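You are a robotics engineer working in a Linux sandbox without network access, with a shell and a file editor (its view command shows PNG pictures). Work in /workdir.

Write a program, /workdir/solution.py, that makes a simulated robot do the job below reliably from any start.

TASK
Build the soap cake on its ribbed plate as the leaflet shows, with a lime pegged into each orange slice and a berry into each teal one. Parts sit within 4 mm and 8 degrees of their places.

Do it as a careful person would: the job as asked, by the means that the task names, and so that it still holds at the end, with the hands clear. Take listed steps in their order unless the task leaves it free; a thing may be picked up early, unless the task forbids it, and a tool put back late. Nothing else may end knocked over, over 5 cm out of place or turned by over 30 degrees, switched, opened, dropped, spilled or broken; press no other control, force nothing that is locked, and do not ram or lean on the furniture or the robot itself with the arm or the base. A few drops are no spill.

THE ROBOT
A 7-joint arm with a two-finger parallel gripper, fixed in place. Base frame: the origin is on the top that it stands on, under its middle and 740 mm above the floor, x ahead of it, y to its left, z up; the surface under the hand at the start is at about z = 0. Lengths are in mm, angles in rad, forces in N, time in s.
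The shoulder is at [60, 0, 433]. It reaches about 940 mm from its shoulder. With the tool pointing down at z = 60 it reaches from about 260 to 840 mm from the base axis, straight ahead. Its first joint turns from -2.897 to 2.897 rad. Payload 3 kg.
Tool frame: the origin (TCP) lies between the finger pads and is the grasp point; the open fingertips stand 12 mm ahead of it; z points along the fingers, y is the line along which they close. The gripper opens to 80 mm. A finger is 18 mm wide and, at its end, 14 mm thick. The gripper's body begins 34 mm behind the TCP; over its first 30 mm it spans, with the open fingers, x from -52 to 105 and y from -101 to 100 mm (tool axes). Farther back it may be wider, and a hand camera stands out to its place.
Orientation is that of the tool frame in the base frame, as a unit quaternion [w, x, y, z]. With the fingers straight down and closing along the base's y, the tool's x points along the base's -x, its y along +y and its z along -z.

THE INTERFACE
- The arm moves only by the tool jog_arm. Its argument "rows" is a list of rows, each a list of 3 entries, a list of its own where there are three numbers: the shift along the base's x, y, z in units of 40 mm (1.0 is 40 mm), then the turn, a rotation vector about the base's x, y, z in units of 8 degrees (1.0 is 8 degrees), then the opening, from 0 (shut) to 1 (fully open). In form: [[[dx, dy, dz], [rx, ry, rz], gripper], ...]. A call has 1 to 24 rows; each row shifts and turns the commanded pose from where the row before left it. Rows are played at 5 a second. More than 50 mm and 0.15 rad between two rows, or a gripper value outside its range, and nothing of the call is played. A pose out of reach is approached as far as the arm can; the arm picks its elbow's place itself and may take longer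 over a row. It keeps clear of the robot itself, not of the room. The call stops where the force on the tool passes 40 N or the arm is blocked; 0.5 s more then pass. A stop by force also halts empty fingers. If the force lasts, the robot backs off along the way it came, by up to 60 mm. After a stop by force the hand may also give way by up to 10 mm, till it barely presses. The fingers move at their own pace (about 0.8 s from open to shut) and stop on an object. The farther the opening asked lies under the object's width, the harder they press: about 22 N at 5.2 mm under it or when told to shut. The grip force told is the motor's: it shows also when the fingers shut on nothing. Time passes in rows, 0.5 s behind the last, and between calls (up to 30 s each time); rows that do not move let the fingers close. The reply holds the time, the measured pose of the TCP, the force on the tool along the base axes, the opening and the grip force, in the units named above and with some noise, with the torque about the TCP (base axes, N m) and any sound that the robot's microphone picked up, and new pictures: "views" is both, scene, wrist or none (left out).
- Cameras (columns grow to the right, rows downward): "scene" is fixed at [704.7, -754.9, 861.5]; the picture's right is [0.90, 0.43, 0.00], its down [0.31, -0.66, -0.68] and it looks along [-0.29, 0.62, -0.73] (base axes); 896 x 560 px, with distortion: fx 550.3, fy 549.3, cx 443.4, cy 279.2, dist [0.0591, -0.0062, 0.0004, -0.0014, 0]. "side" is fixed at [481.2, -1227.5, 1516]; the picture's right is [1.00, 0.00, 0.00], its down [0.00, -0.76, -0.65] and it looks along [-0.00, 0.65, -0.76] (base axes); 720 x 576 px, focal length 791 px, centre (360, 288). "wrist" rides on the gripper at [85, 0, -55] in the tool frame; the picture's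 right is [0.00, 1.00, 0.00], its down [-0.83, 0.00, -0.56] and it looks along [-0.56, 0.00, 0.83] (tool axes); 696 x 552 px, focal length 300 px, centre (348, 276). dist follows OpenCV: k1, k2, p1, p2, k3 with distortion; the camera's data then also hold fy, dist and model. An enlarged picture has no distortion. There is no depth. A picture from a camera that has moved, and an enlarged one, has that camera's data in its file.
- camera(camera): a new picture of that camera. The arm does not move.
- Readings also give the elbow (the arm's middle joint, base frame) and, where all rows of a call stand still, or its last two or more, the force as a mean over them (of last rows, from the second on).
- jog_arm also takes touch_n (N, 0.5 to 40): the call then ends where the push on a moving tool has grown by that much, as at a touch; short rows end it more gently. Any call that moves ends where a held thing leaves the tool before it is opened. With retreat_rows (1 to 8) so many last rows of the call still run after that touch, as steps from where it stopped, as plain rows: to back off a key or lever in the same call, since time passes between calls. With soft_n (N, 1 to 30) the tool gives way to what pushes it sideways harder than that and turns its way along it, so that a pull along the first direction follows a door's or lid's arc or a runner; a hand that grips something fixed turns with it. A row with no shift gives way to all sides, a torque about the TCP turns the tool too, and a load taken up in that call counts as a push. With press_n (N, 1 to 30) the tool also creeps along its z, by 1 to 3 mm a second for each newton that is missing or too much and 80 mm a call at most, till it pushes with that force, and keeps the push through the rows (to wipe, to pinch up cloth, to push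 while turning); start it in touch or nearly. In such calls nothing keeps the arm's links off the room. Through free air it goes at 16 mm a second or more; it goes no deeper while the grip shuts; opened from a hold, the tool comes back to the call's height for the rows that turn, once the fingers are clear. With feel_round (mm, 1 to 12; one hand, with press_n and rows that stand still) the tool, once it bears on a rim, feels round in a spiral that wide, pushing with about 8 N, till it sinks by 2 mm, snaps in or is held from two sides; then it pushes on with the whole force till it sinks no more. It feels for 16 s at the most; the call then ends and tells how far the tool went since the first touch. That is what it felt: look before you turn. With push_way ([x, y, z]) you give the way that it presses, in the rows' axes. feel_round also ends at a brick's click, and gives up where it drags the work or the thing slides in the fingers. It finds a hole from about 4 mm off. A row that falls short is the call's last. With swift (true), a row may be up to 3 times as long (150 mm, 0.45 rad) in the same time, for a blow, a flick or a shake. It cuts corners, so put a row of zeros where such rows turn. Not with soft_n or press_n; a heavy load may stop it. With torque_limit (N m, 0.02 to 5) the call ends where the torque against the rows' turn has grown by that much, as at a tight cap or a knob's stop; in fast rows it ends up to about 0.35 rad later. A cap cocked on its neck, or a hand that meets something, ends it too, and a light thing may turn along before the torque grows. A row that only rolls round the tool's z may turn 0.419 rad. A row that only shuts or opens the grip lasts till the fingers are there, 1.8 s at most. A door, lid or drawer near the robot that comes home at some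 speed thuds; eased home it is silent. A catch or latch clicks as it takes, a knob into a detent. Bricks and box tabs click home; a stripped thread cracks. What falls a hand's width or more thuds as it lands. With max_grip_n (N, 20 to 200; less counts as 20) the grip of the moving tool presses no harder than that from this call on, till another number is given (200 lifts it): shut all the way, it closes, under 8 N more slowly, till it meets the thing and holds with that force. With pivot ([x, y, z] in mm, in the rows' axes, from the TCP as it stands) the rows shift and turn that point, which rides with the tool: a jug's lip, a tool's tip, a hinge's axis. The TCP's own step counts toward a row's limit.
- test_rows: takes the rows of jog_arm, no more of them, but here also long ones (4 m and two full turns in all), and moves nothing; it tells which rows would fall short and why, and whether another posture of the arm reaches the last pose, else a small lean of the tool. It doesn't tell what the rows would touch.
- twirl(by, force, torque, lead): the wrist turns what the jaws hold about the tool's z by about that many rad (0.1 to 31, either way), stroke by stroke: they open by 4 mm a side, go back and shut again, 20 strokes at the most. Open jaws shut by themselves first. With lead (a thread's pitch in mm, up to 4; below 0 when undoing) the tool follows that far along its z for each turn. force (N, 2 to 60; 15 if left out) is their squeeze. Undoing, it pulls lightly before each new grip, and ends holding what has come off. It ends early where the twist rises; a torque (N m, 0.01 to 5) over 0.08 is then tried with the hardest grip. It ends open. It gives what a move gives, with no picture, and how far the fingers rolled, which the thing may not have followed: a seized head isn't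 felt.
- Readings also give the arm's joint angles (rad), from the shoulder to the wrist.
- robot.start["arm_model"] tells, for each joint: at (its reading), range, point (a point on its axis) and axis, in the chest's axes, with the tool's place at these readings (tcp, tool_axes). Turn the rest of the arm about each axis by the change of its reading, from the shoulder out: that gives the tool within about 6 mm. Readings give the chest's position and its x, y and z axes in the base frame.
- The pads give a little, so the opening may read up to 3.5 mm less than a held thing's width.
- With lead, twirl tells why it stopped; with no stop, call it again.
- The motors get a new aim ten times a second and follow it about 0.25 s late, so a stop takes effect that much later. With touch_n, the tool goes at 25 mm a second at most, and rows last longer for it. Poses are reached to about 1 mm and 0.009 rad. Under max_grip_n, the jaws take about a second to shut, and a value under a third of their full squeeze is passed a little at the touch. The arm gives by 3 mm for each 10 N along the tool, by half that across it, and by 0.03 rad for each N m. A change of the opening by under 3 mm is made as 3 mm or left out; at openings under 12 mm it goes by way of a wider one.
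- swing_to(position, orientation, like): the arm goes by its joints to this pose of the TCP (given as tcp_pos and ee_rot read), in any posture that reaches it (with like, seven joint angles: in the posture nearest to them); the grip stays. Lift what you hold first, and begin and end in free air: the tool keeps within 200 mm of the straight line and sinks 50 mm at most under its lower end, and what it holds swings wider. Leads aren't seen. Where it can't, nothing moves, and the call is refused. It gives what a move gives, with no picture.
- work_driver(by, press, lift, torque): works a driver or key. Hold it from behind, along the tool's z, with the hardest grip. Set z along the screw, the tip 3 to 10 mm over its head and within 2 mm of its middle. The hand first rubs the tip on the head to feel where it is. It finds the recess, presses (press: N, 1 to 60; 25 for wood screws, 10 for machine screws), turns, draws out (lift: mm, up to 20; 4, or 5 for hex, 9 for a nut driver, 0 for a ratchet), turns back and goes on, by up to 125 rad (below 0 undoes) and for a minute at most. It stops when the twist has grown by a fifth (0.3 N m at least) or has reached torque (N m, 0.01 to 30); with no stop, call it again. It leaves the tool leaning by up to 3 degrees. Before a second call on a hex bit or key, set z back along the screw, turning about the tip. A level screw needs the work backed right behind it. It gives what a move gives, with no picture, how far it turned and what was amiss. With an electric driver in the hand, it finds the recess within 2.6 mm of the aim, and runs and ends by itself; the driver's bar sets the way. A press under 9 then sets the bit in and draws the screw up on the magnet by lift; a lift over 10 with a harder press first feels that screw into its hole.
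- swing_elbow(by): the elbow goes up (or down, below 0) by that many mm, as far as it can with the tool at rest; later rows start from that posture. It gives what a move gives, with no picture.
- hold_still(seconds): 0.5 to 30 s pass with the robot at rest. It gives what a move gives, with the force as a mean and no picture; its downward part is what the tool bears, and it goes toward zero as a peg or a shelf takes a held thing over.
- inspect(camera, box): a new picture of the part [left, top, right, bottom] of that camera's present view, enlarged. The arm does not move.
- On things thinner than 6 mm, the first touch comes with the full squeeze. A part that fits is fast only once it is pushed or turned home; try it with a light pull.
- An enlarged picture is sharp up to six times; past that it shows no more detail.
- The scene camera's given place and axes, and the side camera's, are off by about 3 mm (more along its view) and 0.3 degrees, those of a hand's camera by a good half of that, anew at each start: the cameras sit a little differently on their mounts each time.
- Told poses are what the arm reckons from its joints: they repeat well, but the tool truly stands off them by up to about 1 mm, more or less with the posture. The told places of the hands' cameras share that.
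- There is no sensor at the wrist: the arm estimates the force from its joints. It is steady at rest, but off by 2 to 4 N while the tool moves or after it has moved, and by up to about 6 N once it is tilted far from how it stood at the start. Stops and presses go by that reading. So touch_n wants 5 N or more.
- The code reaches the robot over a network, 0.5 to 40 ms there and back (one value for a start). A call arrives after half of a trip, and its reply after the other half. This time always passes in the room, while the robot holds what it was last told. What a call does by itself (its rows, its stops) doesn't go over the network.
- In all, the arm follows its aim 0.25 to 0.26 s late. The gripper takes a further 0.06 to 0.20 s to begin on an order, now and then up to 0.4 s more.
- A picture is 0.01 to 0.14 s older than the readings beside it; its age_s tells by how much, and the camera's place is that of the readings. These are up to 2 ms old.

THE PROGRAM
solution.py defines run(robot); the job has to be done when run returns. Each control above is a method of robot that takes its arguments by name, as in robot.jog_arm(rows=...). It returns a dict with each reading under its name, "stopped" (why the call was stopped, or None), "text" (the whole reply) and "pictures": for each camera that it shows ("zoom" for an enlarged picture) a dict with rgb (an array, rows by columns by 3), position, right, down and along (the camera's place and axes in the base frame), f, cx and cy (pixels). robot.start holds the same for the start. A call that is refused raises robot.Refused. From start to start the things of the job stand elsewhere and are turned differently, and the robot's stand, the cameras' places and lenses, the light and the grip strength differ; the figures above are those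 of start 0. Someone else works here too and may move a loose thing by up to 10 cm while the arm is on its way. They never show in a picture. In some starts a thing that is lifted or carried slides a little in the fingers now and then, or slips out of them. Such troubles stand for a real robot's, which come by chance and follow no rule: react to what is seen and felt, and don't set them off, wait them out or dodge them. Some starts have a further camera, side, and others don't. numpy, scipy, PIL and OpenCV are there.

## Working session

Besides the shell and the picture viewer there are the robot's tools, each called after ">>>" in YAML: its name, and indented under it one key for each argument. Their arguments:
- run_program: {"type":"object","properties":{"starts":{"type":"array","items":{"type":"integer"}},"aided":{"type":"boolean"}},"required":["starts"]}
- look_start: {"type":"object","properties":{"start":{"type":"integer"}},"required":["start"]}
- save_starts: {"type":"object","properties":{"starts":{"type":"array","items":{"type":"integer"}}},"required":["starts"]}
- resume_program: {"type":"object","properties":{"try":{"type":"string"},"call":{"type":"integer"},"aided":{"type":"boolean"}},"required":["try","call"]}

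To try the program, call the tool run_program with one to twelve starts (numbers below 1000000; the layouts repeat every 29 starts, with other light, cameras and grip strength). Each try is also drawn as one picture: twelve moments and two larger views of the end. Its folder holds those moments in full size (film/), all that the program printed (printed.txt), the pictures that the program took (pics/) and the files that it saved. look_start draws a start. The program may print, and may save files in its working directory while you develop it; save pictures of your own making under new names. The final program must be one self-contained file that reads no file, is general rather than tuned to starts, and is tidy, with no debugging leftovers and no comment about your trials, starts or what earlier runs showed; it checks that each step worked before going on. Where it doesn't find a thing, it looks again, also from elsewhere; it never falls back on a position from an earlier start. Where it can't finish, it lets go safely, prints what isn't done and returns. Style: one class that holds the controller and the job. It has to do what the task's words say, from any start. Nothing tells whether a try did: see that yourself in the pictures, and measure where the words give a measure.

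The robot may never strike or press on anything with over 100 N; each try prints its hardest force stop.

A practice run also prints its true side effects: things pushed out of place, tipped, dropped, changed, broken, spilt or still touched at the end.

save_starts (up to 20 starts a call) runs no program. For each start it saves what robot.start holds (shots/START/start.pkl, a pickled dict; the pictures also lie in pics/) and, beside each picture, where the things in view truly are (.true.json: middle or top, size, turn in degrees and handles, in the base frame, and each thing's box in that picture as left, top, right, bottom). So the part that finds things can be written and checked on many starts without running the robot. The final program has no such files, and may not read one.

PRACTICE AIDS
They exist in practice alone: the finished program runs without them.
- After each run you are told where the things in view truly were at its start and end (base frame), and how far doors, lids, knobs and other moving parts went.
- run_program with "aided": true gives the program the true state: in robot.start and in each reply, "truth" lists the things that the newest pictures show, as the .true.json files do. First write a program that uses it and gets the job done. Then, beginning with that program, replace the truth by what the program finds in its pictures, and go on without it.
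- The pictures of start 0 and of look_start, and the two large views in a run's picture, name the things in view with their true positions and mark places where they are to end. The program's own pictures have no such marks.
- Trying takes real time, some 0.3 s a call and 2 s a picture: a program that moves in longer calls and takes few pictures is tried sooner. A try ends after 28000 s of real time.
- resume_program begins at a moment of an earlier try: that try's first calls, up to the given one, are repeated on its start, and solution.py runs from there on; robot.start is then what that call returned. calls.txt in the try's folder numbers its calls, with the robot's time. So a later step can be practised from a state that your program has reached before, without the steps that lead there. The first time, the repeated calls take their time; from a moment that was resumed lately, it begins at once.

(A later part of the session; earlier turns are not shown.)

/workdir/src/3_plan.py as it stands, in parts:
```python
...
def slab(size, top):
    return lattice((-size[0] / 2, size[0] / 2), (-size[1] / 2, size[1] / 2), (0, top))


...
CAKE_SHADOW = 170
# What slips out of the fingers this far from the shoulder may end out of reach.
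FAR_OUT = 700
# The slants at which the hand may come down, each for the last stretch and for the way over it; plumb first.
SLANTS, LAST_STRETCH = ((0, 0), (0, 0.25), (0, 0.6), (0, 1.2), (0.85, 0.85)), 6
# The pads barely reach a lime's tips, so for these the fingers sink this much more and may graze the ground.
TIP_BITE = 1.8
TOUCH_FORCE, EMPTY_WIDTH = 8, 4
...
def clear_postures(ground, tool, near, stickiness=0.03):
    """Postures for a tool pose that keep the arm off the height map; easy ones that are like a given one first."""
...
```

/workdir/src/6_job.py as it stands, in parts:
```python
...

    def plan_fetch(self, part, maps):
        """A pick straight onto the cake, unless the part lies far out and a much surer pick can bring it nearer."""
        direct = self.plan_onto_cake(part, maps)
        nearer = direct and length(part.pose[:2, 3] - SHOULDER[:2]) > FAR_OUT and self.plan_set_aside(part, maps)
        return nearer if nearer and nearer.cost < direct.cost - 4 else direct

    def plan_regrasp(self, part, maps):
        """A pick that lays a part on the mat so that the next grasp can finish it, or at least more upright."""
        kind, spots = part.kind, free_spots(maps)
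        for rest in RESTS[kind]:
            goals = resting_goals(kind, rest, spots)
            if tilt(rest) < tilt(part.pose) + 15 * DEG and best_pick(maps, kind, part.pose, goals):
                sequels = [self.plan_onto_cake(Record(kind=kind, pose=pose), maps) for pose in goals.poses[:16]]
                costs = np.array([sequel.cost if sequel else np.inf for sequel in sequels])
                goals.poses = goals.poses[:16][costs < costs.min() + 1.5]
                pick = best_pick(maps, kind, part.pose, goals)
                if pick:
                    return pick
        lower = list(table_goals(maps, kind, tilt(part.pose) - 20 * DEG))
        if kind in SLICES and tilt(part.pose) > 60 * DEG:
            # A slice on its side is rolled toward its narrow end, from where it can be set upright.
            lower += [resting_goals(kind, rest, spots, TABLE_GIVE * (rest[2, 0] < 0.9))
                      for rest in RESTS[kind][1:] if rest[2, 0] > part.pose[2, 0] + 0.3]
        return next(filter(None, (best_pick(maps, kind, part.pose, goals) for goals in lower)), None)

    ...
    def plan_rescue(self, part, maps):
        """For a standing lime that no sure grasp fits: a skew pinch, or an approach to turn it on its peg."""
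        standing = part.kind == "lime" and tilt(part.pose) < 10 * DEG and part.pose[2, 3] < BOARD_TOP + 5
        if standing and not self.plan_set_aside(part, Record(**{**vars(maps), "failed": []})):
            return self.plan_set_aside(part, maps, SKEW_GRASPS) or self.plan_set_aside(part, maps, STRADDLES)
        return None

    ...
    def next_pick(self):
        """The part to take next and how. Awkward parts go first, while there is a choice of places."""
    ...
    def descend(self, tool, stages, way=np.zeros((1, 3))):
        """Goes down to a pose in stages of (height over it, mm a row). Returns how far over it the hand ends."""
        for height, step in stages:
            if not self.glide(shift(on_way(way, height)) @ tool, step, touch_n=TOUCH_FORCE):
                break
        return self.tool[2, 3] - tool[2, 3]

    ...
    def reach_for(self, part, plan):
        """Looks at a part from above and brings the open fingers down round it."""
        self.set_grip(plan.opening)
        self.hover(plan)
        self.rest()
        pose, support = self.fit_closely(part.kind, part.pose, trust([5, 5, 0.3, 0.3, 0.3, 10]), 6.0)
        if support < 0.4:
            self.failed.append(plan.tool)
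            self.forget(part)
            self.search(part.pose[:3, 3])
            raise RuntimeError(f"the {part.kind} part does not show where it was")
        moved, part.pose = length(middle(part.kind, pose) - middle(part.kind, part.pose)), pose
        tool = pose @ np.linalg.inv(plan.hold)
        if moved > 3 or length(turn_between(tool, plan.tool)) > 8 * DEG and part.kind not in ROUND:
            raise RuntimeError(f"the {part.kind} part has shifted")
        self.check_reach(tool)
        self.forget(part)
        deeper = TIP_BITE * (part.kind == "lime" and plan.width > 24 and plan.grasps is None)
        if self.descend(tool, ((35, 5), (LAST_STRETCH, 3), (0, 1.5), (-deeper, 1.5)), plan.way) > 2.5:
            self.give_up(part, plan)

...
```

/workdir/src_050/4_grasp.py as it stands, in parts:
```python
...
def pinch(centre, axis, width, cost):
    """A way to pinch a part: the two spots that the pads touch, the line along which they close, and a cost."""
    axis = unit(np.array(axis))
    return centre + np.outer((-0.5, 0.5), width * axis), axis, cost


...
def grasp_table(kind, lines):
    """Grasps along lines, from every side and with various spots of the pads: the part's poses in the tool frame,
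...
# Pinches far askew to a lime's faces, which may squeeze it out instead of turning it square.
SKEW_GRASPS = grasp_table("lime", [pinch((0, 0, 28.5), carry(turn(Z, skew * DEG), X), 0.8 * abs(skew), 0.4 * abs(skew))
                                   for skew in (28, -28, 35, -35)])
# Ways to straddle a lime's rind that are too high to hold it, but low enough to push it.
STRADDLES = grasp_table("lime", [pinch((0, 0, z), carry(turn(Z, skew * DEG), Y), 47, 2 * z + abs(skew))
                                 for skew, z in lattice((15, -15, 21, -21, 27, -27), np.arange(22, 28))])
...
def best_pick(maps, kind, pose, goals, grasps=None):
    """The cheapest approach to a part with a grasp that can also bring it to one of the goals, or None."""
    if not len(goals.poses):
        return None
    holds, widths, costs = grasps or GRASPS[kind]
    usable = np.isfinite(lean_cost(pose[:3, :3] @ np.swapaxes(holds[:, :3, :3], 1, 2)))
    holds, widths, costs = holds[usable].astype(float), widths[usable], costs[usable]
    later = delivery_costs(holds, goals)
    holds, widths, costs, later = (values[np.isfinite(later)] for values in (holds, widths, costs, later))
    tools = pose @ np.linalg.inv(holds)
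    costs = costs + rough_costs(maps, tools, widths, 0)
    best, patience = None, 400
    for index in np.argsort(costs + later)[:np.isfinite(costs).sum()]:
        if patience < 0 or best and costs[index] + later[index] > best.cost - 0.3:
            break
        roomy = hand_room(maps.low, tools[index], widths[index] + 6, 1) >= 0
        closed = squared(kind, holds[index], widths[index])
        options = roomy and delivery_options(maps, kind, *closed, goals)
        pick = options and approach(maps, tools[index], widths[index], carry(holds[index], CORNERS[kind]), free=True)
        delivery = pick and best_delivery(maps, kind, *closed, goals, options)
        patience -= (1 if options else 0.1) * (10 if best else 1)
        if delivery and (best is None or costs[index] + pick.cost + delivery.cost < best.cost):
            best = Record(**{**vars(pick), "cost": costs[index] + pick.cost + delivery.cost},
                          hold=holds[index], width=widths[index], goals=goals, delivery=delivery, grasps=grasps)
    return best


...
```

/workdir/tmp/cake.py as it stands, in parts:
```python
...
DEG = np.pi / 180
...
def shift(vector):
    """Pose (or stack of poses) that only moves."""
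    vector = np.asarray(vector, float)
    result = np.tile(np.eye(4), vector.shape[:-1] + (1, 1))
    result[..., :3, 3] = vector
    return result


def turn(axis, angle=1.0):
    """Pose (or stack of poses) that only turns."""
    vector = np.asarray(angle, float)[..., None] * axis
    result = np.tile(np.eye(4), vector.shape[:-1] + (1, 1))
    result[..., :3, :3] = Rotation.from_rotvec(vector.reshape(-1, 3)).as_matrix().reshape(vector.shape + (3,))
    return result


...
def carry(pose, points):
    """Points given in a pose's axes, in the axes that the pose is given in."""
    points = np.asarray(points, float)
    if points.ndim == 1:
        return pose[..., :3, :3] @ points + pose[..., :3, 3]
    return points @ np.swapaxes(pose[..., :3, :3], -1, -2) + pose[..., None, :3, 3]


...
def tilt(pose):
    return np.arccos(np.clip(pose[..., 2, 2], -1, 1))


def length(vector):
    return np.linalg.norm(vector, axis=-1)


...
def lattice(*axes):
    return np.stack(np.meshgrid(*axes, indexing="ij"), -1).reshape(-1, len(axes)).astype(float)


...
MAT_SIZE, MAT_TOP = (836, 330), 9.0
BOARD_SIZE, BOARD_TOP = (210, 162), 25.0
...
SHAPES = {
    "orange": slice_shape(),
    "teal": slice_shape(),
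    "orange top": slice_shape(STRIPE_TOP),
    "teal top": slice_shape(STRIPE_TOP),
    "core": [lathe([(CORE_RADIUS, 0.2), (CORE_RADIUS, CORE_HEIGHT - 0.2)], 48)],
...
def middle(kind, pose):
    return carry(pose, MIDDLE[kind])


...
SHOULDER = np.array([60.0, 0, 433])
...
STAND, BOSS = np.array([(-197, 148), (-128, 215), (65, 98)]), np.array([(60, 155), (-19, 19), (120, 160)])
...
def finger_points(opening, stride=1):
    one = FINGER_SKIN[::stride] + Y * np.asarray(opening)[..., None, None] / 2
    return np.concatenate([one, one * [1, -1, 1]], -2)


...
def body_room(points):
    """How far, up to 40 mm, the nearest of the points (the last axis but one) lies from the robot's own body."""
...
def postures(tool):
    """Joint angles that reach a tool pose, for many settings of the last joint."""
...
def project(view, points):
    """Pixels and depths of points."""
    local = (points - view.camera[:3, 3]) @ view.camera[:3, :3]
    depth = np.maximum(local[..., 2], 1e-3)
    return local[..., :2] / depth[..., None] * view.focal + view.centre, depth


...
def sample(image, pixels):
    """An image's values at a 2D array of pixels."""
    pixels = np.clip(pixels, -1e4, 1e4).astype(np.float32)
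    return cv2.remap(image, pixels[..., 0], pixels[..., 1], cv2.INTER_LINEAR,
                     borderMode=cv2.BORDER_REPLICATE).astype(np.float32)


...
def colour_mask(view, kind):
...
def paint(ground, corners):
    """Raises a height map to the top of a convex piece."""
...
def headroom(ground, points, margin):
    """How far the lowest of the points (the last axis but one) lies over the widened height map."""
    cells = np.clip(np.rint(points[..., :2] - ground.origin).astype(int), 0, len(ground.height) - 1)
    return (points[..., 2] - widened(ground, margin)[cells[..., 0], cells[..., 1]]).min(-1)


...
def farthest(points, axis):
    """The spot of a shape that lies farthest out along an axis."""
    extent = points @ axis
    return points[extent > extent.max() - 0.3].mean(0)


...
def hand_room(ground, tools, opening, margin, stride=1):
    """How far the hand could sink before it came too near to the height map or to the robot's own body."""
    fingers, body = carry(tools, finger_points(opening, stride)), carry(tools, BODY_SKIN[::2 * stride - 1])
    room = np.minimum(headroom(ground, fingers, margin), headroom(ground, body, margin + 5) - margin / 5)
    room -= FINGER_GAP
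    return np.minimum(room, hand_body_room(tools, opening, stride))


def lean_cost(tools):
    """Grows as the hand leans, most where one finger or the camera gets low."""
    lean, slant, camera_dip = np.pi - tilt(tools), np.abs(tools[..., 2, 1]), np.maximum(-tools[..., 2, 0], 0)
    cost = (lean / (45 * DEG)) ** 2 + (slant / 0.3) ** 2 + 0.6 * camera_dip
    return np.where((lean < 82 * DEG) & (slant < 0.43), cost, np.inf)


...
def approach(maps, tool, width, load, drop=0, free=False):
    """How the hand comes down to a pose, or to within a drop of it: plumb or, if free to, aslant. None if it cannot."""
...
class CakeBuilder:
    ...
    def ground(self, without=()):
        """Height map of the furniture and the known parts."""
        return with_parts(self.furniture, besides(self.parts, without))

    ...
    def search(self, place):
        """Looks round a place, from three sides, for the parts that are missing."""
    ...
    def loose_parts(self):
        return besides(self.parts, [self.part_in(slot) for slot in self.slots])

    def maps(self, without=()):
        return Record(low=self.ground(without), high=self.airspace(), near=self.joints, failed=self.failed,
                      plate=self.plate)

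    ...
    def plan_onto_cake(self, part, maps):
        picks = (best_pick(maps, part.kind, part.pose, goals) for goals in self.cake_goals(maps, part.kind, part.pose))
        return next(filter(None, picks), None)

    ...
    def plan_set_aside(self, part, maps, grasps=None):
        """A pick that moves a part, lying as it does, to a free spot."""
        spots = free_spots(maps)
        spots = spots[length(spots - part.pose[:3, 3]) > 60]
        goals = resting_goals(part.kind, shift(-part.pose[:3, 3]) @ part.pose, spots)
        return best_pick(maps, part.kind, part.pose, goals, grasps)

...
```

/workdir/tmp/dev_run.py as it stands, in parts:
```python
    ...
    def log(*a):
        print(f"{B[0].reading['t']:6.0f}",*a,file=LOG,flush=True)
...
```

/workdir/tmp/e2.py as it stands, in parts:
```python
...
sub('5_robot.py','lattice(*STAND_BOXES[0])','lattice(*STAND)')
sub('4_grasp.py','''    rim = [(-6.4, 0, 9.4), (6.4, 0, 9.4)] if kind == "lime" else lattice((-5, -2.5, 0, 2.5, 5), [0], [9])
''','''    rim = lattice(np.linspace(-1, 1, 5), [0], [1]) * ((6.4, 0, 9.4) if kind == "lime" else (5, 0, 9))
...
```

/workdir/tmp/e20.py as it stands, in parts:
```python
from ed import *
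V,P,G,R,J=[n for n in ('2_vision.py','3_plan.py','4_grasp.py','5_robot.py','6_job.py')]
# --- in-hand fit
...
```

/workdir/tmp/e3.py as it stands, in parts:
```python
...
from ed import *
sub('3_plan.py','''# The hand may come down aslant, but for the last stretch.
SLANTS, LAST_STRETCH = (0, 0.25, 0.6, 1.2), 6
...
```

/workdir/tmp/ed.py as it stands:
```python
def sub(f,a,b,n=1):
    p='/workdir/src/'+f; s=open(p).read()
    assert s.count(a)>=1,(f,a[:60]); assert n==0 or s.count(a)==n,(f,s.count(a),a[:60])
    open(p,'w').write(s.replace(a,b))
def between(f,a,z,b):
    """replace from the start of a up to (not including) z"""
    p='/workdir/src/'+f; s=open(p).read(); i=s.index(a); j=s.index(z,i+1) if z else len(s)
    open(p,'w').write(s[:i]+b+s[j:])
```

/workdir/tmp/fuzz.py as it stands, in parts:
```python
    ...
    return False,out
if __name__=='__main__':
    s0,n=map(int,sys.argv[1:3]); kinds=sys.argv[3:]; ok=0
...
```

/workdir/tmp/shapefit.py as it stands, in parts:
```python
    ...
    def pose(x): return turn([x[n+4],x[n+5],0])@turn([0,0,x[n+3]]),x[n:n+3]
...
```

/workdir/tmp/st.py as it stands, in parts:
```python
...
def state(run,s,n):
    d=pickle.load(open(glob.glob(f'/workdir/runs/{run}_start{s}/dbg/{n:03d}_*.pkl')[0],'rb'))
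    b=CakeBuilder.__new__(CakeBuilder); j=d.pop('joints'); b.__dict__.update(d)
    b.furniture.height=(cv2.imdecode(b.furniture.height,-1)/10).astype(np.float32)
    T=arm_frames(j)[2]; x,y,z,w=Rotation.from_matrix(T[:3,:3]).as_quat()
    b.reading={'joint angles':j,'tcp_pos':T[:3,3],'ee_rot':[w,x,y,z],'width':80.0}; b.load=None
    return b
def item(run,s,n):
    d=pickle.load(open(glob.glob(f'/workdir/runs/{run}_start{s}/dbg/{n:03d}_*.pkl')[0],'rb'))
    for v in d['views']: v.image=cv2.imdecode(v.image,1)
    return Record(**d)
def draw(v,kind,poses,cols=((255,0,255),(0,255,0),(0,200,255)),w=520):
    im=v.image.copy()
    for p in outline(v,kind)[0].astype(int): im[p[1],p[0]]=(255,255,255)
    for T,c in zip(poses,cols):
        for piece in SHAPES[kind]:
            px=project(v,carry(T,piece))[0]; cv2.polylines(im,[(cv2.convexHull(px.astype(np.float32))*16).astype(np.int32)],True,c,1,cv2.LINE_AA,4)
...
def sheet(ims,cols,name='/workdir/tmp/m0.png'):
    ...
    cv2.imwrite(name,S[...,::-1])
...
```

View /workdir/tmp/m0.png

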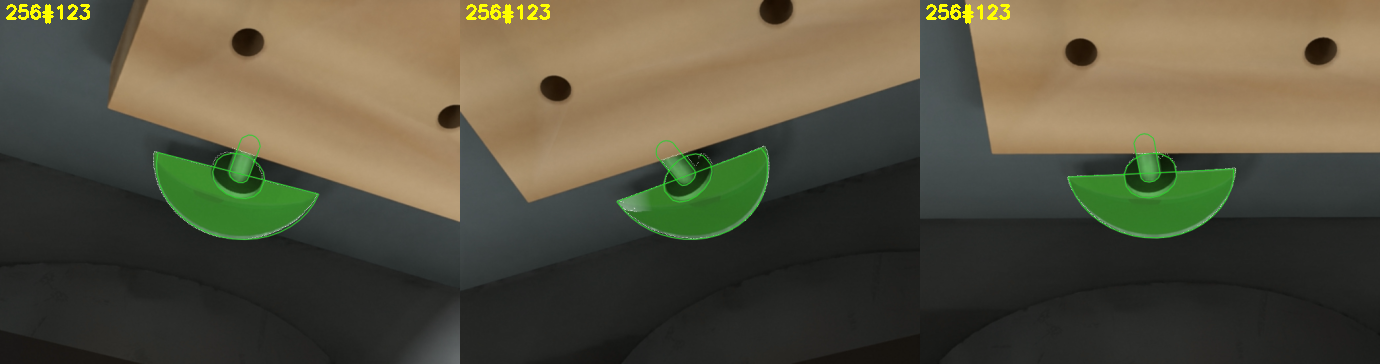

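```bash
cd /workdir; sed -n 130,284p src/5_robot.py; grep -n "BOARD" src/1_base.py
```

```text
    def look(self):
        return self.view_of(self.robot.camera(camera="wrist"), "wrist")

    def zoom(self, place, half):
        """An enlarged view of so many mm round a place, or None if the place is out of the picture."""
        wrist = self.robot.start["pictures"]["wrist"]
        size = np.array(wrist["rgb"].shape[1::-1])
        local = carry(np.linalg.inv(self.tool @ self.mount @ self.correction), place)
        pixel = local[:2] / max(local[2], 1) * wrist["f"] + [wrist["cx"], wrist["cy"]]
        if (pixel < 12).any() or (pixel > size - 12).any():
            return None
        reach = np.clip(wrist["f"] * half * length(local) / local[2] ** 2 / size[1], 1 / 12, 1 / 2) * size
        pixel = np.clip(pixel, reach, size - reach)
        box = np.r_[pixel - reach, pixel + reach].astype(int).tolist()
        return self.view_of(self.robot.inspect(camera="wrist", box=box), "zoom")

    def tour(self, target, count, distance, elevations=(45, 60, 75), spread=0.7):
        """Brings the camera to rest at up to count places round a target, spread apart, yielding at each."""
        ground, sight = self.airspace(), self.ground()
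        azimuth, elevation, lean = lattice(steps(16), np.array(elevations) * DEG, (-0.3, 0, 0.3)).T
        cameras = (shift(target) @ turn(Z, azimuth) @ turn(Y, np.pi / 2 - elevation) @ shift(Z * distance)
                   @ turn(Y, -lean) @ turn(X, np.pi) @ turn(Z, np.pi / 2))
        tools, ways = cameras @ np.linalg.inv(self.mount), unit(cameras[:, :3, 3] - target)
        costs = 0.5 * (np.pi - tilt(tools)) + 0.3 * np.abs(lean)
        costs += [0 if in_sight(sight, target, eye) else 3 for eye in cameras[:, :3, 3]]
        costs[headroom(ground, carry(tools, self.carried_points()[::3]), TRAVEL_MARGIN) < 2 * TRAVEL_GAP] = np.inf
        apart, failures = np.full(len(tools), spread), 0
        while count and failures < 4:
            turning = np.arccos(np.clip(((tools[:, :3, :3] * self.tool[:3, :3]).sum((1, 2)) - 1) / 2, -1, 1))
            total = costs - 3 * apart + 0.1 * turning + length(tools[:, :3, 3] - self.tool[:3, 3]) / 2000
            best = total.argmin()
            if not np.isfinite(total[best]):
                return
            costs[best], joints = np.inf, best_posture(ground, tools[best], self.joints)
            if joints is None or awkwardness(joints) > 2.5:
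                continue
            try:
                self.travel(joints)
            except RuntimeError:
                failures += 1
                continue
            self.rest()
            yield
            apart, count = np.minimum(apart, np.arccos(np.clip(ways @ ways[best], -1, 1))), count - 1

    # ------------------------------------------------------------ surveying the table

    def locate_plate(self):
        """The plate's rough place, from the fixed cameras and the hand's, which looks round if need be."""
        views = [make_view(picture) for picture in self.robot.start["pictures"].values()]
        self.furniture = blank_ground((0, 0), LEAFLET_TOP)
        centre = find_plate(views)
        for bearing in (0, 1, -1, 2, -2):
            if centre is None:
                for _ in self.tour(carry(turn(Z, bearing), 420 * X), 1, 480, (80,)):
                    centre = find_plate(views + [self.look()])
        if centre is None:
            raise RuntimeError("the plate is not to be seen")
        return centre

    def survey(self):
        """Finds the furniture, calibrates the hand camera on the plate and lays out the cake's places."""
        centre = self.locate_plate()
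        wide, close = [], []
        for _ in self.tour(centre + Z * RIB_TOP, 4, 460, (68, 75), 0.6):
            wide.append(self.look())
            close.append(self.zoom(centre + Z * RIB_TOP, 130))
        centre = find_plate(wide) if len(wide) > 1 else None
        if centre is None:
            raise RuntimeError("the hand camera does not find the plate")
        self.gains = 205 / plate_colour(close, centre)
        for view in wide + close:
            view.image = np.minimum(view.image * self.gains, 255).astype(np.uint8)
        self.correction, centre = calibrate(close, centre)
        self.map_furniture(wide, centre)
        close += [self.zoom(centre + Z * RIB_TOP, 110) for _ in self.tour(centre + Z * RIB_TOP, 3, 230, (55, 70), 1.1)]
        self.correction, centre = calibrate(close, centre)
        self.map_furniture(wide, centre)
        heading = rib_heading(close, centre)
        along_mat = np.arctan2(self.mat[1, 0], self.mat[0, 0])
        self.plate = shift(centre) @ turn(Z, heading + np.pi / 4 * np.round((along_mat - heading) / (np.pi / 4)))
        self.slots = cake_slots(self.plate)
        self.study(self.new_spots(wide, 0))

    def map_furniture(self, views, centre):
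        """Puts the mat, the board, the plate, the leaflet and the wall behind it on the height map."""
        for view in views:
            view.camera = view.told @ self.correction
        dark = top_view(views, [-brightness(view) for view in views], centre, 560, 2, MAT_TOP)
        self.mat = find_rectangle(dark, MAT_SIZE, centre, 72)
        wood = top_view(views, [colour_mask(view, "wood") for view in views], centre, 560, 2, BOARD_TOP)
        on_mat = (np.abs(carry(np.linalg.inv(self.mat), wood.plane)[..., :2]) < np.array(MAT_SIZE) / 2).all(-1)
        thickest = cv2.GaussianBlur(wood.value * on_mat, (0, 0), 25).argmax()
        board = find_rectangle(wood, BOARD_SIZE, wood.plane.reshape(-1, 3)[thickest] * [1, 1, 0], 48)
        self.leaflet, sheet = leaflet_pieces(views)
        self.furniture = blank_ground(centre, 0)
        for piece in sheet + [carry(self.mat, slab(MAT_SIZE, MAT_TOP)), carry(board, slab(BOARD_SIZE, BOARD_TOP))]:
            paint(self.furniture, piece)
        paint(self.furniture, centre + SHAPES["plate"][0])

    def known(self, kind):
        return [part for part in self.parts if part.kind == kind]

    def missing(self, kind):
        return sum(slot.kind == kind for slot in self.slots) - len(self.known(kind))

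    def forget(self, part):
        self.parts = besides(self.parts, [part])

    def new_spots(self, views, spare):
        """Patches of the missing parts' colours that no known part accounts for."""
        spots = []
        for kind in filter(self.missing, RECIPE):
            places = find_spots([blanked(view, self.known(kind)) for view in views], kind, self.plate[:3, 3])
            places = [place for place in places if length(place - SHOULDER) < 1000 and self.leaflet @ [*place, 1] > 4]
            spots += [Record(kind=kind, place=place, views=[]) for place in places[:self.missing(kind) + spare]]
        return spots

    def study(self, spots):
        """Takes enlarged views of spots from several sides and adds the parts recognised there."""
        pending = list(spots)
        while pending:
            first = min(pending, key=lambda spot: sum(min(length(spot.place - s.place), 250) for s in pending))
            sight = self.ground()
            for _ in self.tour(first.place, 3, 300):
                eye = (self.tool @ self.mount)[:3, 3]
                for spot in pending:
                    if spot is first or worth_a_view(spot, eye, sight):
                        view = self.zoom(spot.place, REACH[spot.kind] + 25)
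                        if view and not behind_hand(view, spot.place + skin([(-15, 15)] * 3, 15)).any():
                            spot.views.append(view)
            pending = [spot for spot in pending if spot is not first and not well_seen(spot)]
        for spot in spots:
            if len(spot.views) > 1 and self.missing(spot.kind):
                views = [blanked(view, self.known(spot.kind)) for view in spot.views]
                pose, support = recognise(views, spot.kind, spot.place)
                if support > 0.45:
                    self.parts.append(Record(kind=spot.kind, pose=pose))

    def search(self, place):
        """Looks round a place, from three sides, for the parts that are missing."""
        views = []
        for elevations in (((62, 76), (48, 62), (70, 85))[self.searches % 3], (35, 45)):
            views += [self.look() for _ in self.tour(place * [1, 1, 0] + 25 * Z, 3 - len(views), 400, elevations, 0.6)]
        self.searches += 1
        if len(views) > 1:
            self.study(self.new_spots(views, min(1 + self.searches // 3, 5)))

    def find_again(self, kind, place):
        """Looks for a part from several sides where it ought to be and, if it is not there, all round."""
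        count = len(self.parts)
        self.study([Record(kind=kind, place=place, views=[])])
        if len(self.parts) == count:
            self.search(place)

94:BOARD_SIZE, BOARD_TOP = (210, 162), 25.0
```

```bash
cd /workdir/tmp; cat > bd.py <<'E'
from st import *
import time,cake
def board_of(b):
    H=b.furniture.height; m=(H==BOARD_TOP).astype(np.uint8); m=cv2.morphologyEx(m,cv2.MORPH_OPEN,np.ones((9,9)))
    P=np.argwhere(m)+b.furniture.origin; (cx,cy),(w,h),a=cv2.minAreaRect(P.astype(np.float32))
    if w<h: a+=90
    return shift([cx,cy,0])@turn(Z,a*DEG)
def move_board(b,v):
    B=board_of(b); H=b.furniture.height; H[cv2.dilate(cv2.morphologyEx((H==BOARD_TOP).astype(np.uint8),cv2.MORPH_OPEN,np.ones((9,9))),np.ones((11,11))).astype(bool)&(H==BOARD_TOP)]=MAT_TOP
    paint(b.furniture,carry(shift(v)@B,slab(BOARD_SIZE,BOARD_TOP))); b.furniture.grown={}
def plot(b,name='m0.png'):
    g=b.ground(); paint(g,lattice(*STAND)); H=g.height; o=g.origin.astype(int)
    im=H[100-o[0]:560-o[0],-320-o[1]:320-o[1]]; return cv2.applyColorMap(np.clip(im*3.5,0,255).astype(np.uint8),cv2.COLORMAP_TURBO)[::-1,::-1,::-1].copy()
E
grep -h "PICK lime \[ \?1[5-8][0-9]\.[0-9] *-\?[0-9.]* " ../runs/051_start*/log.txt -H | sed 's/.*_start//; s/.log.txt://' | cut -c1-170; grep -H "PICK lime \[ \?1[5-8][0-9]\.[0-9] " ../runs/050_start*/log.txt ../runs/047_start*/log.txt | sed 's/.*_start//; s/.log.txt://' | cut -c1-170
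cat > v1.py <<'E'
from bd import *
ims=[]
for r,s,n in (('051',256,109),('051',256,124),('050',250,122)):
    b=state(r,s,n); ims.append(plot(b))
    part=min([p for p in b.loose_parts() if p.kind=='lime'],key=lambda p:p.pose[0,3]); B=board_of(b); print(s,n,middle('lime',part.pose),B[:2,3],np.degrees(np.arctan2(B[1,0],B[0,0])))
    for dx in (0,20,20,500):
        move_board(b,X*dx); p=b.plan_set_aside(part,b.maps([part])); print('  ',dx,p and f'{p.cost:.1f} w{p.width:.0f} lean {180-np.degrees(tilt(p.tool)):.0f}',flush=True)
sheet(ims[1:],2)
E
python v1.py
```

```text
253   971 PICK lime [167.5 -36.4  16.6] t0 h-102 cost 6.0 w12/38 [184. -40.  35.] lean 30 cam -30 sl 0 way [109. -23.] -> [424. 129.  53.] t0 l30 3s #144 call 745
256   680 PICK lime [166.9  -6.   24.9] t0 h15 cost 80.2 w47/55 [171.  -6.  46.] lean 58 cam 58 sl 0 way [46.  0.] -> [204. 476.   9.] t0 l58 23s #106 call 543
256   733 PICK lime [167.1  -9.6  25.5] t0 h25 cost 75.0 w47/55 [175.  -8.  42.] lean 35 cam -35 sl 0 way [99. 17.] -> [204. 546.   9.] t0 l35 34s #109 call 567
256   782 PICK lime [168.9 -17.4  25.4] t0 h30 cost 75.3 w47/55 [177. -15.  42.] lean 35 cam -35 sl -0 way [98. 26.] -> [204. 546.   9.] t0 l35 34s #112 call 590
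256   836 PICK lime [169.8 -23.1  25.1] t0 h-145 cost 18.8 w28/54 [175. -25.  45.] lean 55 cam 55 sl 0 way [ 72. -27.] -> [204. 476.   9.] t0 l55 24s #115 call 615
262   681 PICK lime [174.1 -67.   24.2] t0 h3 cost 5.0 w46/72 [178. -67.  31.] lean 40 cam 40 sl -0 way [19.  1.] -> [509.  46.  53.] t5 l35 4s #119 call 574
262   688 PICK lime [173.6 -66.8  24.2] t0 h2 cost 6.9 w46/72 [181. -67.  29.] lean 28 cam -28 sl 0  -> [509.  46.  53.] t5 l22 7s #121 call 579
263   768 PICK lime [161.3 -79.1  25.2] t0 h151 cost 62.8 w47/57 [170. -81.  34.] lean 40 cam 40 sl 0 way [ 56. -15.] -> [ 326. -309.    9.] t0 l40 39s #117 call 592
263   891 PICK lime [160.1 -81.6  25.4] t0 h-31 cost 10.0 w46/72 [165. -85.  30.] lean 40 cam 40 sl 5 way [ 78. -39.] -> [425. 128.  53.] t15 l25 8s #125 call 658
244   788 PICK lime [178.5 -36.7  25.3] t0 h-18 cost 6.2 w46/72 [184. -38.  29.] lean 25 cam -25 sl 0  -> [424. 128.  53.] t5 l20 6s #123 call 633
245   752 PICK lime [180.6   6.6  15.4] t0 h85 cost 4.7 w13/39 [183.   6.  38.] lean 33 cam -33 sl -0 way [113. -10.] -> [425. 128.  52.] t0 l33 8s #116 call 599
249   754 PICK lime [ 179.1 -116.8   24.5] t0 h36 cost 2.3 w13/39 [ 181. -119.   43.] lean 30 cam 30 sl -0 way [ 41. -55.] -> [210. 191.  52.] t0 l30 3s #115 call 592
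250   799 PICK lime [ 156.3 -124.2   25.7] t0 h-50 cost 4.9 w46/72 [ 158. -126.   33.] lean 35 cam 35 sl -0 way [ 37. -44.] -> [423. 127.  53.] t5 l30 38s #122 call 635
252   747 PICK lime [ 161.3 -129.9   25.9] t0 h-131 cost 1.9 w13/39 [ 163. -131.   42.] lean 33 cam 33 sl -0 way [ 38. -33.] -> [424. 129.  53.] t0 l33 7s #127 call 607
229   732 PICK lime [173.8 -12.   15.6] t0 h-66 cost 4.2 w13/27 [181.  -9.  32.] lean 55 cam 55 sl 0 way [21. 10.] -> [425. 128.  52.] t0 l55 4s #114 call 583
233   573 PICK lime [172.8 -67.1  25.7] t0 h2 cost 5.1 w46/72 [176. -67.  33.] lean 40 cam 40 sl -0 way [18.  1.] -> [506.  44.  53.] t5 l35 4s #98 call 465
233   581 PICK lime [172.5 -66.2  25.6] t0 h2 cost 6.9 w46/72 [178. -66.  30.] lean 28 cam -28 sl 0  -> [506.  44.  53.] t5 l22 4s #100 call 470
233   655 PICK lime [175.3  10.7  15.9] t0 h138 cost 10.4 w19/45 [184.  15.  32.] lean 58 cam 58 sl -0 way [20. 10.] -> [424. 128.  52.] t0 l57 2s #112 call 528
234   880 PICK lime [160.6 -78.6  25.2] t0 h151 cost 9.1 w46/56 [170. -84.  26.] lean 40 cam 40 sl 0 way [ 76. -43.] -> [424. 129.  53.] t10 l30 4s #122 call 668
240   986 PICK lime [185.6  11.8  16.3] t0 h-40 cost 8.8 w19/45 [192.  16.  30.] lean 48 cam 48 sl -0  -> [423. 128.  53.] t0 l48 4s #140 call 779
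256 109 [167.08  -9.64  25.51] [294.5 -29.5] 0.0
   0 None
   20 None
   20 None
   500 None
256 124 [171.41   8.69  16.84] [294.5 -29.5] 0.0
   0 None
   20 None
   20 None
   500 None
250 122 [ 156.32 -124.18   25.73] [325.5 -87.5] 135.0
   0 3.0 w46 lean 35
   20 3.0 w46 lean 35
   20 3.0 w46 lean 35
   500 3.0 w46 lean 35
```

View /workdir/tmp/m0.png

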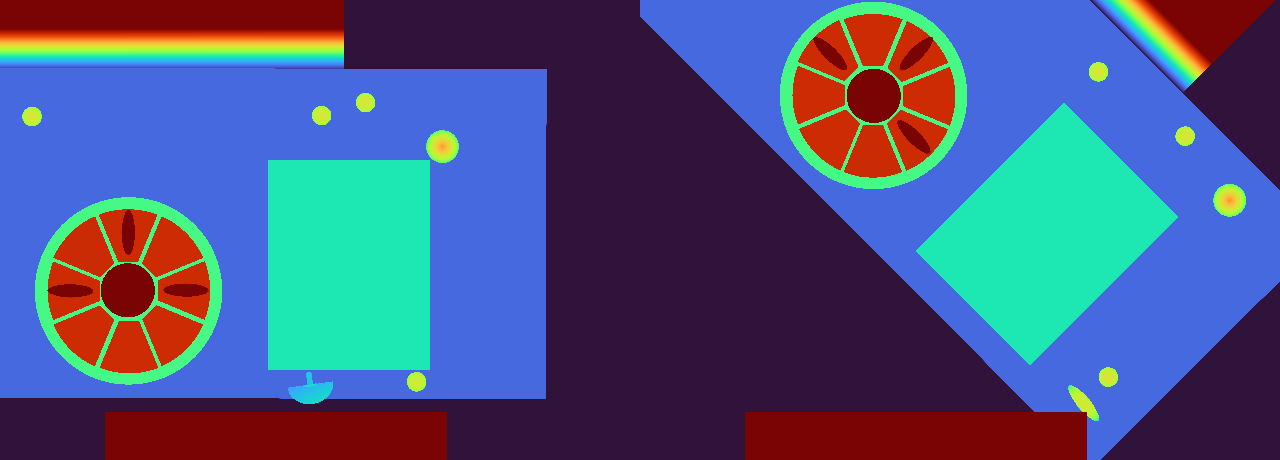

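```bash
cd /workdir/tmp; cat > v1.py <<'E'
from bd import *
def why(b,part,maps,top=6):
    holds,widths,costs=GRASPS['lime']; pose=part.pose
    us=np.isfinite(lean_cost(pose[:3,:3]@np.swapaxes(holds[:,:3,:3],1,2))); holds,widths,costs=holds[us].astype(float),widths[us],costs[us]
    tools=pose@np.linalg.inv(holds); R=[]
    for i in range(0,len(tools),1000):
        T,w=tools[i:i+1000],widths[i:i+1000]+6
        f,bd=carry(T,finger_points(w,3)),carry(T,BODY_SKIN[::3])
        R.append(np.c_[headroom(maps.low,f,1)-1,headroom(maps.low,bd,6)-1.2,body_room(f)-FINGER_BODY_GAP,body_room(bd)-BODY_GAP])
    R=np.concatenate(R); ok=np.flatnonzero((R>0).all(1)); ok=[i for i in ok[np.argsort(costs[ok])][:400] if hand_room(maps.low,tools[i],widths[i]+6,1)>0]; print('   roomy',len(ok))
    for i in (ok[:top] if len(ok) else np.argsort(-R.min(1))[:3]):
        T=tools[i]; P=postures(T)
        print('   ',R[i],f'c{costs[i]:.1f} w{widths[i]:.0f} lean {180-np.degrees(tilt(T)):.0f}',T[:3,1],T[2,0].round(2),len(P),len(clear_postures(maps.low,T,maps.near)),bool(approach(maps,T,widths[i],carry(holds[i],CORNERS['lime']),free=True)))
if __name__=='__main__':
  for r,s,n in (('051',256,106),('051',256,124)):
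    for dx,bare in ((0,1),(40,0),(40,1)):
        b=state(r,s,n); b.failed=[]
        part=min([p for p in b.loose_parts() if p.kind=='lime'],key=lambda p:p.pose[0,3])
        move_board(b,X*dx); maps=b.maps(b.parts if bare else [part])
        p=b.plan_set_aside(part,maps); print(n,dx,bare,p and f'{p.cost:.1f} w{p.width:.0f} lean {180-np.degrees(tilt(p.tool)):.0f}',flush=True); why(b,part,maps,4)
E
python v1.py; cp v1.py why.py
```

```text
106 0 1 None
   roomy 0
    [-4.13 -2.91  7.79 -4.17] c1.9 w46 lean 30 [ 0.26 -0.97 -0.  ] -0.5 91 10 False
    [-3.91 -2.02 10.95 -4.4 ] c1.6 w46 lean 27 [ 0.19 -0.98 -0.  ] -0.46 121 12 False
    [ 2.08 -4.07 10.47 -4.4 ] c1.5 w46 lean 30 [ 0.19 -0.98 -0.  ] -0.5 95 10 False
106 40 0 None
   roomy 0
    [ 4.51 -2.91  7.79 -4.17] c1.9 w46 lean 30 [ 0.26 -0.97 -0.  ] -0.5 91 10 False
    [-4.37 -3.58  4.28 -3.55] c2.8 w45 lean 30 [ 0.26 -0.95 -0.2 ] -0.45 123 4 False
    [ 3.44  0.64  9.14 -4.4 ] c7.4 w46 lean 27 [ 0.26 -0.97 -0.  ] -0.46 121 10 False
106 40 1 None
   roomy 0
    [ 4.51 -2.91  7.79 -4.17] c1.9 w46 lean 30 [ 0.26 -0.97 -0.  ] -0.5 91 10 False
    [-4.37 -3.58  4.28 -3.55] c2.8 w45 lean 30 [ 0.26 -0.95 -0.2 ] -0.45 123 4 False
    [11.91 -0.11 -2.57 -4.4 ] c4.5 w17 lean 63 [0.89 0.46 0.  ] 0.89 106 29 False
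124 0 1 None
   roomy 0
    [-2.12 -2.92 20.93 -3.41] c2.1 w46 lean 28 [ 0.05 -1.    0.08] -0.46 114 9 False
    [-3.26 -4.06 23.43 -1.19] c1.9 w46 lean 28 [ 0.05 -1.    0.08] -0.46 119 10 False
    [-2.99  0.79 21.77 -4.25] c1.9 w46 lean 25 [ 0.05 -1.    0.08] -0.42 151 11 False
124 40 0 None
   roomy 0
    [-3.03 -1.27 20.82 -0.82] c1.9 w46 lean 25 [ 0.14 -0.99  0.01] -0.42 151 11 False
    [-1.96 -0.21 18.34 -3.07] c1.5 w46 lean 25 [ 0.14 -0.99  0.01] -0.42 151 11 False
    [-3.1  -3.17 18.29 -2.89] c2.6 w45 lean 27 [-0.06 -1.    0.07] -0.45 120 11 False
124 40 1 None
   roomy 0
    [-3.03 -1.27 20.82 -0.82] c1.9 w46 lean 25 [ 0.14 -0.99  0.01] -0.42 151 11 False
    [-1.96 -0.21 18.34 -3.07] c1.5 w46 lean 25 [ 0.14 -0.99  0.01] -0.42 151 11 False
    [-3.1  -3.17 18.29 -2.89] c2.6 w45 lean 27 [-0.06 -1.    0.07] -0.45 120 11 False
```

```bash
cd /workdir/tmp; cat dev_near.py; cat > v3.py <<'E'
import re,glob,numpy as np
for d in sorted(glob.glob('/workdir/runs/0[345]*_start*')):
    run,s=d.split('/')[-1].split('_start')
    if not glob.glob(d+'/log.txt') or int(run)<36 or int(s)%29!=24: continue
    L=open(d+'/log.txt').read().split('\n'); row=[]
    for i,l in enumerate(L):
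        m=re.search(r'PICK lime \[(.*?)\] t(\d+) h(\S+) cost (\S+).*? w(\d+)/(\d+).* cam (\S+)',l)
        if m:
            p=np.array(m[1].split(),float)
            if p[0]<200: 
                nxt='\n'.join(L[i+1:i+8]).split('PICK')[0]
                if 'descend' in nxt: row.append(f"({p[0]:.0f},{p[1]:.0f} t{m[2]} h{int(m[3])%180} {'SW' if float(m[4])>40 else 'w'+m[5]} c{m[7]}){'X' if re.search('closed [0-3][.]',nxt) else ''}")
        m=re.search(r'rec lime \[(.*?)\] t(\d+)',l)
        if m: last=np.array(m[1].split(),float).round(),m[2]
    print(run,s,*row,last if last[0][0]<200 else 'OUT')
E
python v3.py | sed 's/array//g'
```

```text
"""probe: survey, then only set aside the toppings near the stand"""
import sys; sys.path.insert(0,'/workdir/tmp')
import dev_run
def near(b,cake): return [p for p in b.parts if p.kind=='lime' and cake.middle(p.kind,p.pose)[0]<200 and -110<cake.middle(p.kind,p.pose)[1]<100]
def prepare(b,cake,log):
    def attempts(due):
        for p in near(b,cake):
            yield b.plan_set_aside,p
            yield from ((b.plan_set_aside,o) for o in b.in_the_way(p))
            yield b.plan_rescue,p
    b.attempts=attempts; b.cake=cake
    orig=cake.CakeBuilder.next_pick
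    def next_pick(s):
        for planner,part in attempts([]):
            plan=planner(part,s.maps([part]))
            if plan: return part,plan
        due=near(s,cake); s.failed,s.parts=[],cake.besides(s.parts,due); s.study([cake.Record(kind='lime',place=cake.middle('lime',p.pose),views=[]) for p in due]); raise RuntimeError('no grasp')
    cake.CakeBuilder.next_pick=next_pick
def run(robot):
    dev_run.run(robot,prepare=prepare,limit=1200,until=lambda s:s.slots and s.searches+(not s.missing('lime')) and not s.load and not near(s,s.cake))
036 111 (167,-6 t0 h15 w41 c-35)X (([136.,  -6.,  10.]), '105')
036 198 (167,-6 t0 h15 w41 c-35)X (([167.,  -6.,  26.]), '0')
036 24 (166,-6 t0 h15 w41 c-35)X (([166.,  -6.,  26.]), '0')
036 53 (167,-6 t0 h15 w41 c-35)X (([167.,  -6.,  25.]), '0')
036 82 (166,-6 t0 h16 w40 c-35)X (([166.,  -6.,  26.]), '0')
040 111 (167,-6 t0 h15 SW c58) (167,-12 t0 h24 SW c-35) (([169., -19.,  25.]), '0')
040 24 (166,-6 t0 h15 SW c-35) (167,-12 t0 h19 SW c57) (167,-16 t0 h28 SW c-35) (168,-21 t0 h33 w28 c55) OUT
040 53 (167,-6 t0 h15 SW c57) (167,-11 t0 h22 SW c-35) (([167., -16.,  26.]), '0')
040 82 (166,-6 t0 h15 SW c58) (167,-10 t0 h25 SW c-35) (168,-18 t0 h34 w28 c55) OUT
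041 111 (167,-6 t0 h15 SW c-35) (([118., -60.,   8.]), '92')
041 140 (167,-6 t0 h15 SW c-35) (166,-11 t0 h20 SW c-35) (168,-18 t0 h28 SW c-35) (168,-22 t0 h32 SW c58) (([150., -31.,  15.]), '126')
041 198 (166,-6 t0 h15 SW c-35) (167,-13 t0 h20 SW c-35) (168,-20 t0 h25 SW c-35) (169,-26 t0 h31 SW c-35) (170,-29 t0 h38 w22 c53) OUT
041 53 (167,-6 t0 h15 SW c-35) (167,-14 t0 h20 SW c-35) (167,-21 t0 h26 SW c-35) (168,-28 t0 h32 w28 c53)X (([143., -39.,  12.]), '108')
045 227 (([167.,  -6.,  25.]), '0')
051 256 (167,-6 t0 h15 SW c58) (167,-10 t0 h25 SW c-35) (169,-17 t0 h30 SW c-35) (170,-23 t0 h35 w28 c55)X (([171.,   9.,  17.]), '92')
```

```bash
cd /workdir/tmp; grep -H "PICK lime .* t0 .* w4[56]/" ../runs/05[01]_start*/log.txt | sed 's/.*_start//; s/.log.txt://' | cut -c1-175; cat > v1.py <<'E'
from st import *
body=SHAPES['lime'][0]; tips=np.array([farthest(body,-Y),farthest(body,Y)])
import re
for f in sorted(glob.glob('/workdir/runs/05[01]_start*/log.txt')):
    r,s=f.split('/')[3].split('_start')
    for m in re.finditer(r'PICK lime \[(.*?)\] t0 .* w4[56]/.*#(\d+)',open(f).read()):
        b=state(r,s,int(m[2])); P=np.array(m[1].split(),float); part=min(b.parts,key=lambda p:length(middle(p.kind,p.pose)-P)); maps=b.maps([part])
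        print(s,P,*[p and f"{p.cost:.1f} w{p.width:.0f} {carry(p.hold,tips)[:,::2].ravel().round(1)}" for p in (b.plan_onto_cake(part,maps),b.plan_set_aside(part,maps))],flush=True)
E
python v1.py
```

```text
244   788 PICK lime [178.5 -36.7  25.3] t0 h-18 cost 6.2 w46/72 [184. -38.  29.] lean 25 cam -25 sl 0  -> [424. 128.  53.] t5 l20 6s #123 call 633
248   607 PICK lime [193.8 -39.4  24.7] t0 h161 cost 4.9 w46/72 [192. -39.  32.] lean 23 cam -23 sl -0  -> [425. 128.  53.] t5 l17 9s #104 call 503
250   799 PICK lime [ 156.3 -124.2   25.7] t0 h-50 cost 4.9 w46/72 [ 158. -126.   33.] lean 35 cam 35 sl -0 way [ 37. -44.] -> [423. 127.  53.] t5 l30 38s #122 call 635
260   736 PICK lime [195.   86.5  15.9] t0 h-13 cost 3.9 w46/60 [196.  86.  24.] lean 23 cam 23 sl -0  -> [460. 234.  52.] t5 l17 25s #118 call 592
262   681 PICK lime [174.1 -67.   24.2] t0 h3 cost 5.0 w46/72 [178. -67.  31.] lean 40 cam 40 sl -0 way [19.  1.] -> [509.  46.  53.] t5 l35 4s #119 call 574
262   688 PICK lime [173.6 -66.8  24.2] t0 h2 cost 6.9 w46/72 [181. -67.  29.] lean 28 cam -28 sl 0  -> [509.  46.  53.] t5 l22 7s #121 call 579
263   891 PICK lime [160.1 -81.6  25.4] t0 h-31 cost 10.0 w46/72 [165. -85.  30.] lean 40 cam 40 sl 5 way [ 78. -39.] -> [425. 128.  53.] t15 l25 8s #125 call 658
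244 [178.5 -36.7  25.3] 6.2 w46 [-4.1  8.4 -1.2  7.1] 4.1 w46 [-4.1  8.4 -1.2  7.1]
248 [193.8 -39.4  24.7] 4.9 w46 [5. 8. 5. 8.] 3.9 w46 [-1.6  8.3  1.4  7.1]
250 [ 156.3 -124.2   25.7] 4.9 w46 [-3.2  9.4 -3.2  9.4] 3.0 w46 [-1.1  4.8  1.5  6.7]
260 [195.   86.5  15.9] 3.9 w46 [-3.2  9.4 -3.2  9.4] 2.9 w46 [0.  3.5 0.  3.5]
262 [174.1 -67.   24.2] 5.0 w46 [-3.2  9.4 -3.2  9.4] 2.9 w46 [0. 6. 0. 6.]
262 [173.6 -66.8  24.2] 6.9 w46 [-3.2  9.4 -3.2  9.4] 4.2 w46 [-5.  8. -5.  8.]
263 [160.1 -81.6  25.4] 10.0 w46 [ 3.   8.3 -2.1  9.4] 5.1 w46 [ 3.   8.3 -2.1  9.4]
```

```bash
cd /workdir/tmp; cat > e1.py <<'E'
from ed import *
between('6_job.py','    def plan_fetch','    def plan_regrasp','''    def plan_fetch(self, part, maps):
        """A pick straight onto the cake or, where a slip may lose the part for good, a surer one onto the mat."""
        direct, place = self.plan_onto_cake(part, maps), middle(part.kind, part.pose)[:2]
        far_out = length(place - SHOULDER[:2]) > FAR_OUT
        by_stand = length(place - np.clip(place, *STAND[:2].T)) < NEAR_STAND
        detour = direct and (far_out or by_stand and direct.by_ends) and self.plan_set_aside(part, maps)
        return detour if detour and detour.cost + 4 * far_out < direct.cost else direct

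''')
sub('3_plan.py','''# What slips out of the fingers this far from the shoulder may end out of reach.
FAR_OUT = 700
''','''# What slips out of the fingers this far from the shoulder, or this near to the stand, may end out of reach.
FAR_OUT, NEAR_STAND = 700, 60
''')
sub('4_grasp.py','''hold=holds[index], width=widths[index], goals=goals, delivery=delivery, grasps=grasps)''','''hold=holds[index], width=widths[index], goals=goals, delivery=delivery, grasps=grasps,
                          by_ends=kind == "lime" and not grasps and widths[index] > 24)''')
sub('6_job.py','''        deeper = TIP_BITE * (part.kind == "lime" and plan.width > 24 and plan.grasps is None)
        if self.descend(tool, ((35, 5), (LAST_STRETCH, 3), (0, 1.5), (-deeper, 1.5)), plan.way) > 2.5:
''','''        if self.descend(tool, ((35, 5), (LAST_STRETCH, 3), (0, 1.5), (-END_BITE * plan.by_ends, 1.5)), plan.way) > 2.5:
''')
sub('3_plan.py','''# The pads barely reach a lime's tips, so for these the fingers sink this much more and may graze the ground.
TIP_BITE = 1.8''','''# The pads barely reach a lime's ends, so for these the fingers sink this much more and may graze the ground.
END_BITE = 1.8''')
between('4_grasp.py','SKEW_GRASPS =','# Ways to straddle','''SKEW_GRASPS = [grasp_table("lime", [pinch((0, 0, 28.5), carry(turn(Z, side * skew * DEG), X), 0.8 * skew, 0.4 * skew)
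                                    for side in (1, -1)]) for skew in (28, 35)]
''')
sub('6_job.py','''            return self.plan_set_aside(part, maps, SKEW_GRASPS) or self.plan_set_aside(part, maps, STRADDLES)
''','''            tables = SKEW_GRASPS[0], STRADDLES, SKEW_GRASPS[1]
            return next(filter(None, (self.plan_set_aside(part, maps, grasps) for grasps in tables)), None)
''')
E
python e1.py; sh build.sh; python lint.py; cat > v1.py <<'E'
from st import *
import time
for r,s,n in (('051',258,49),('050',250,122),('051',256,115),('051',262,119),('051',263,125),('051',253,144)):
    b=state(r,s,n); t=time.time(); part,p=b.next_pick(); print(s,n,f'{p.cost:.1f} w{p.width:.0f}',p.by_ends,p.delivery.goal[:3,3].round(),'lean',round(180-np.degrees(tilt(p.tool))),f'{time.time()-t:.0f}s',flush=True)
E
python v1.py
```

```text
unused ['__init__', 'run']
1890 lines
258 49 1.7 w54 False [ 304. -287.   16.] lean 23 3s
250 122 3.0 w46 True [569. 286.   9.] lean 35 12s
256 115 78.5 w47 False [204. 546.   9.] lean 35 15s
262 119 2.9 w46 True [572. 287.   9.] lean 40 4s
263 125 5.1 w46 True [ 326. -309.    9.] lean 40 4s
253 144 6.0 w12 False [424. 129.  53.] lean 30 2s
```

```bash
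cd /workdir/tmp; cat > v1.py <<'E'
from st import *
ims=[]
d=item('051',254,18)
for v in d.views:
    ims.append(draw(v,d.kind,[d.after],w=400))
    px=project(v,carry(d.after,[(-12,0,40),(15,12,40),(15,-12,40)]))[0]; c=sample(v.image,px[None]); print(c[0].round(),cv2.cvtColor(c/255,cv2.COLOR_RGB2HSV)[0].tolist())
for v in d.views:
    m=colour_mask(v,d.kind); ims.append(cv2.resize(np.dstack([m*255]*3),ims[0].shape[1::-1]))
sheet(ims,3); print(state('051',254,19).gains)
E
python v1.py | cut -c1-200
```

```text
[[204. 182.  77.]
 [206. 184.  79.]
 [205. 191.  85.]] [[49.60628890991211, 0.6225489377975464, 0.800000011920929], [49.60628890991211, 0.6165047287940979, 0.8078431487083435], [52.9999885559082, 0.5853657722473145, 0.8039215803146362]]
[[205. 173.  68.]
 [206. 168.  66.]
 [206. 174.  69.]] [[45.985389709472656, 0.6682925820350647, 0.8039215803146362], [43.71427917480469, 0.6796115040779114, 0.8078431487083435], [45.985389709472656, 0.6650484800338745, 0.80784314870834
[[206. 182.  76.]
 [205. 172.  69.]
 [205. 178.  74.]] [[48.92306900024414, 0.6310678124427795, 0.8078431487083435], [45.44116973876953, 0.663414478302002, 0.8039215803146362], [47.633575439453125, 0.6390243172645569, 0.8039215803146362
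[0.81 0.8  0.81]
```

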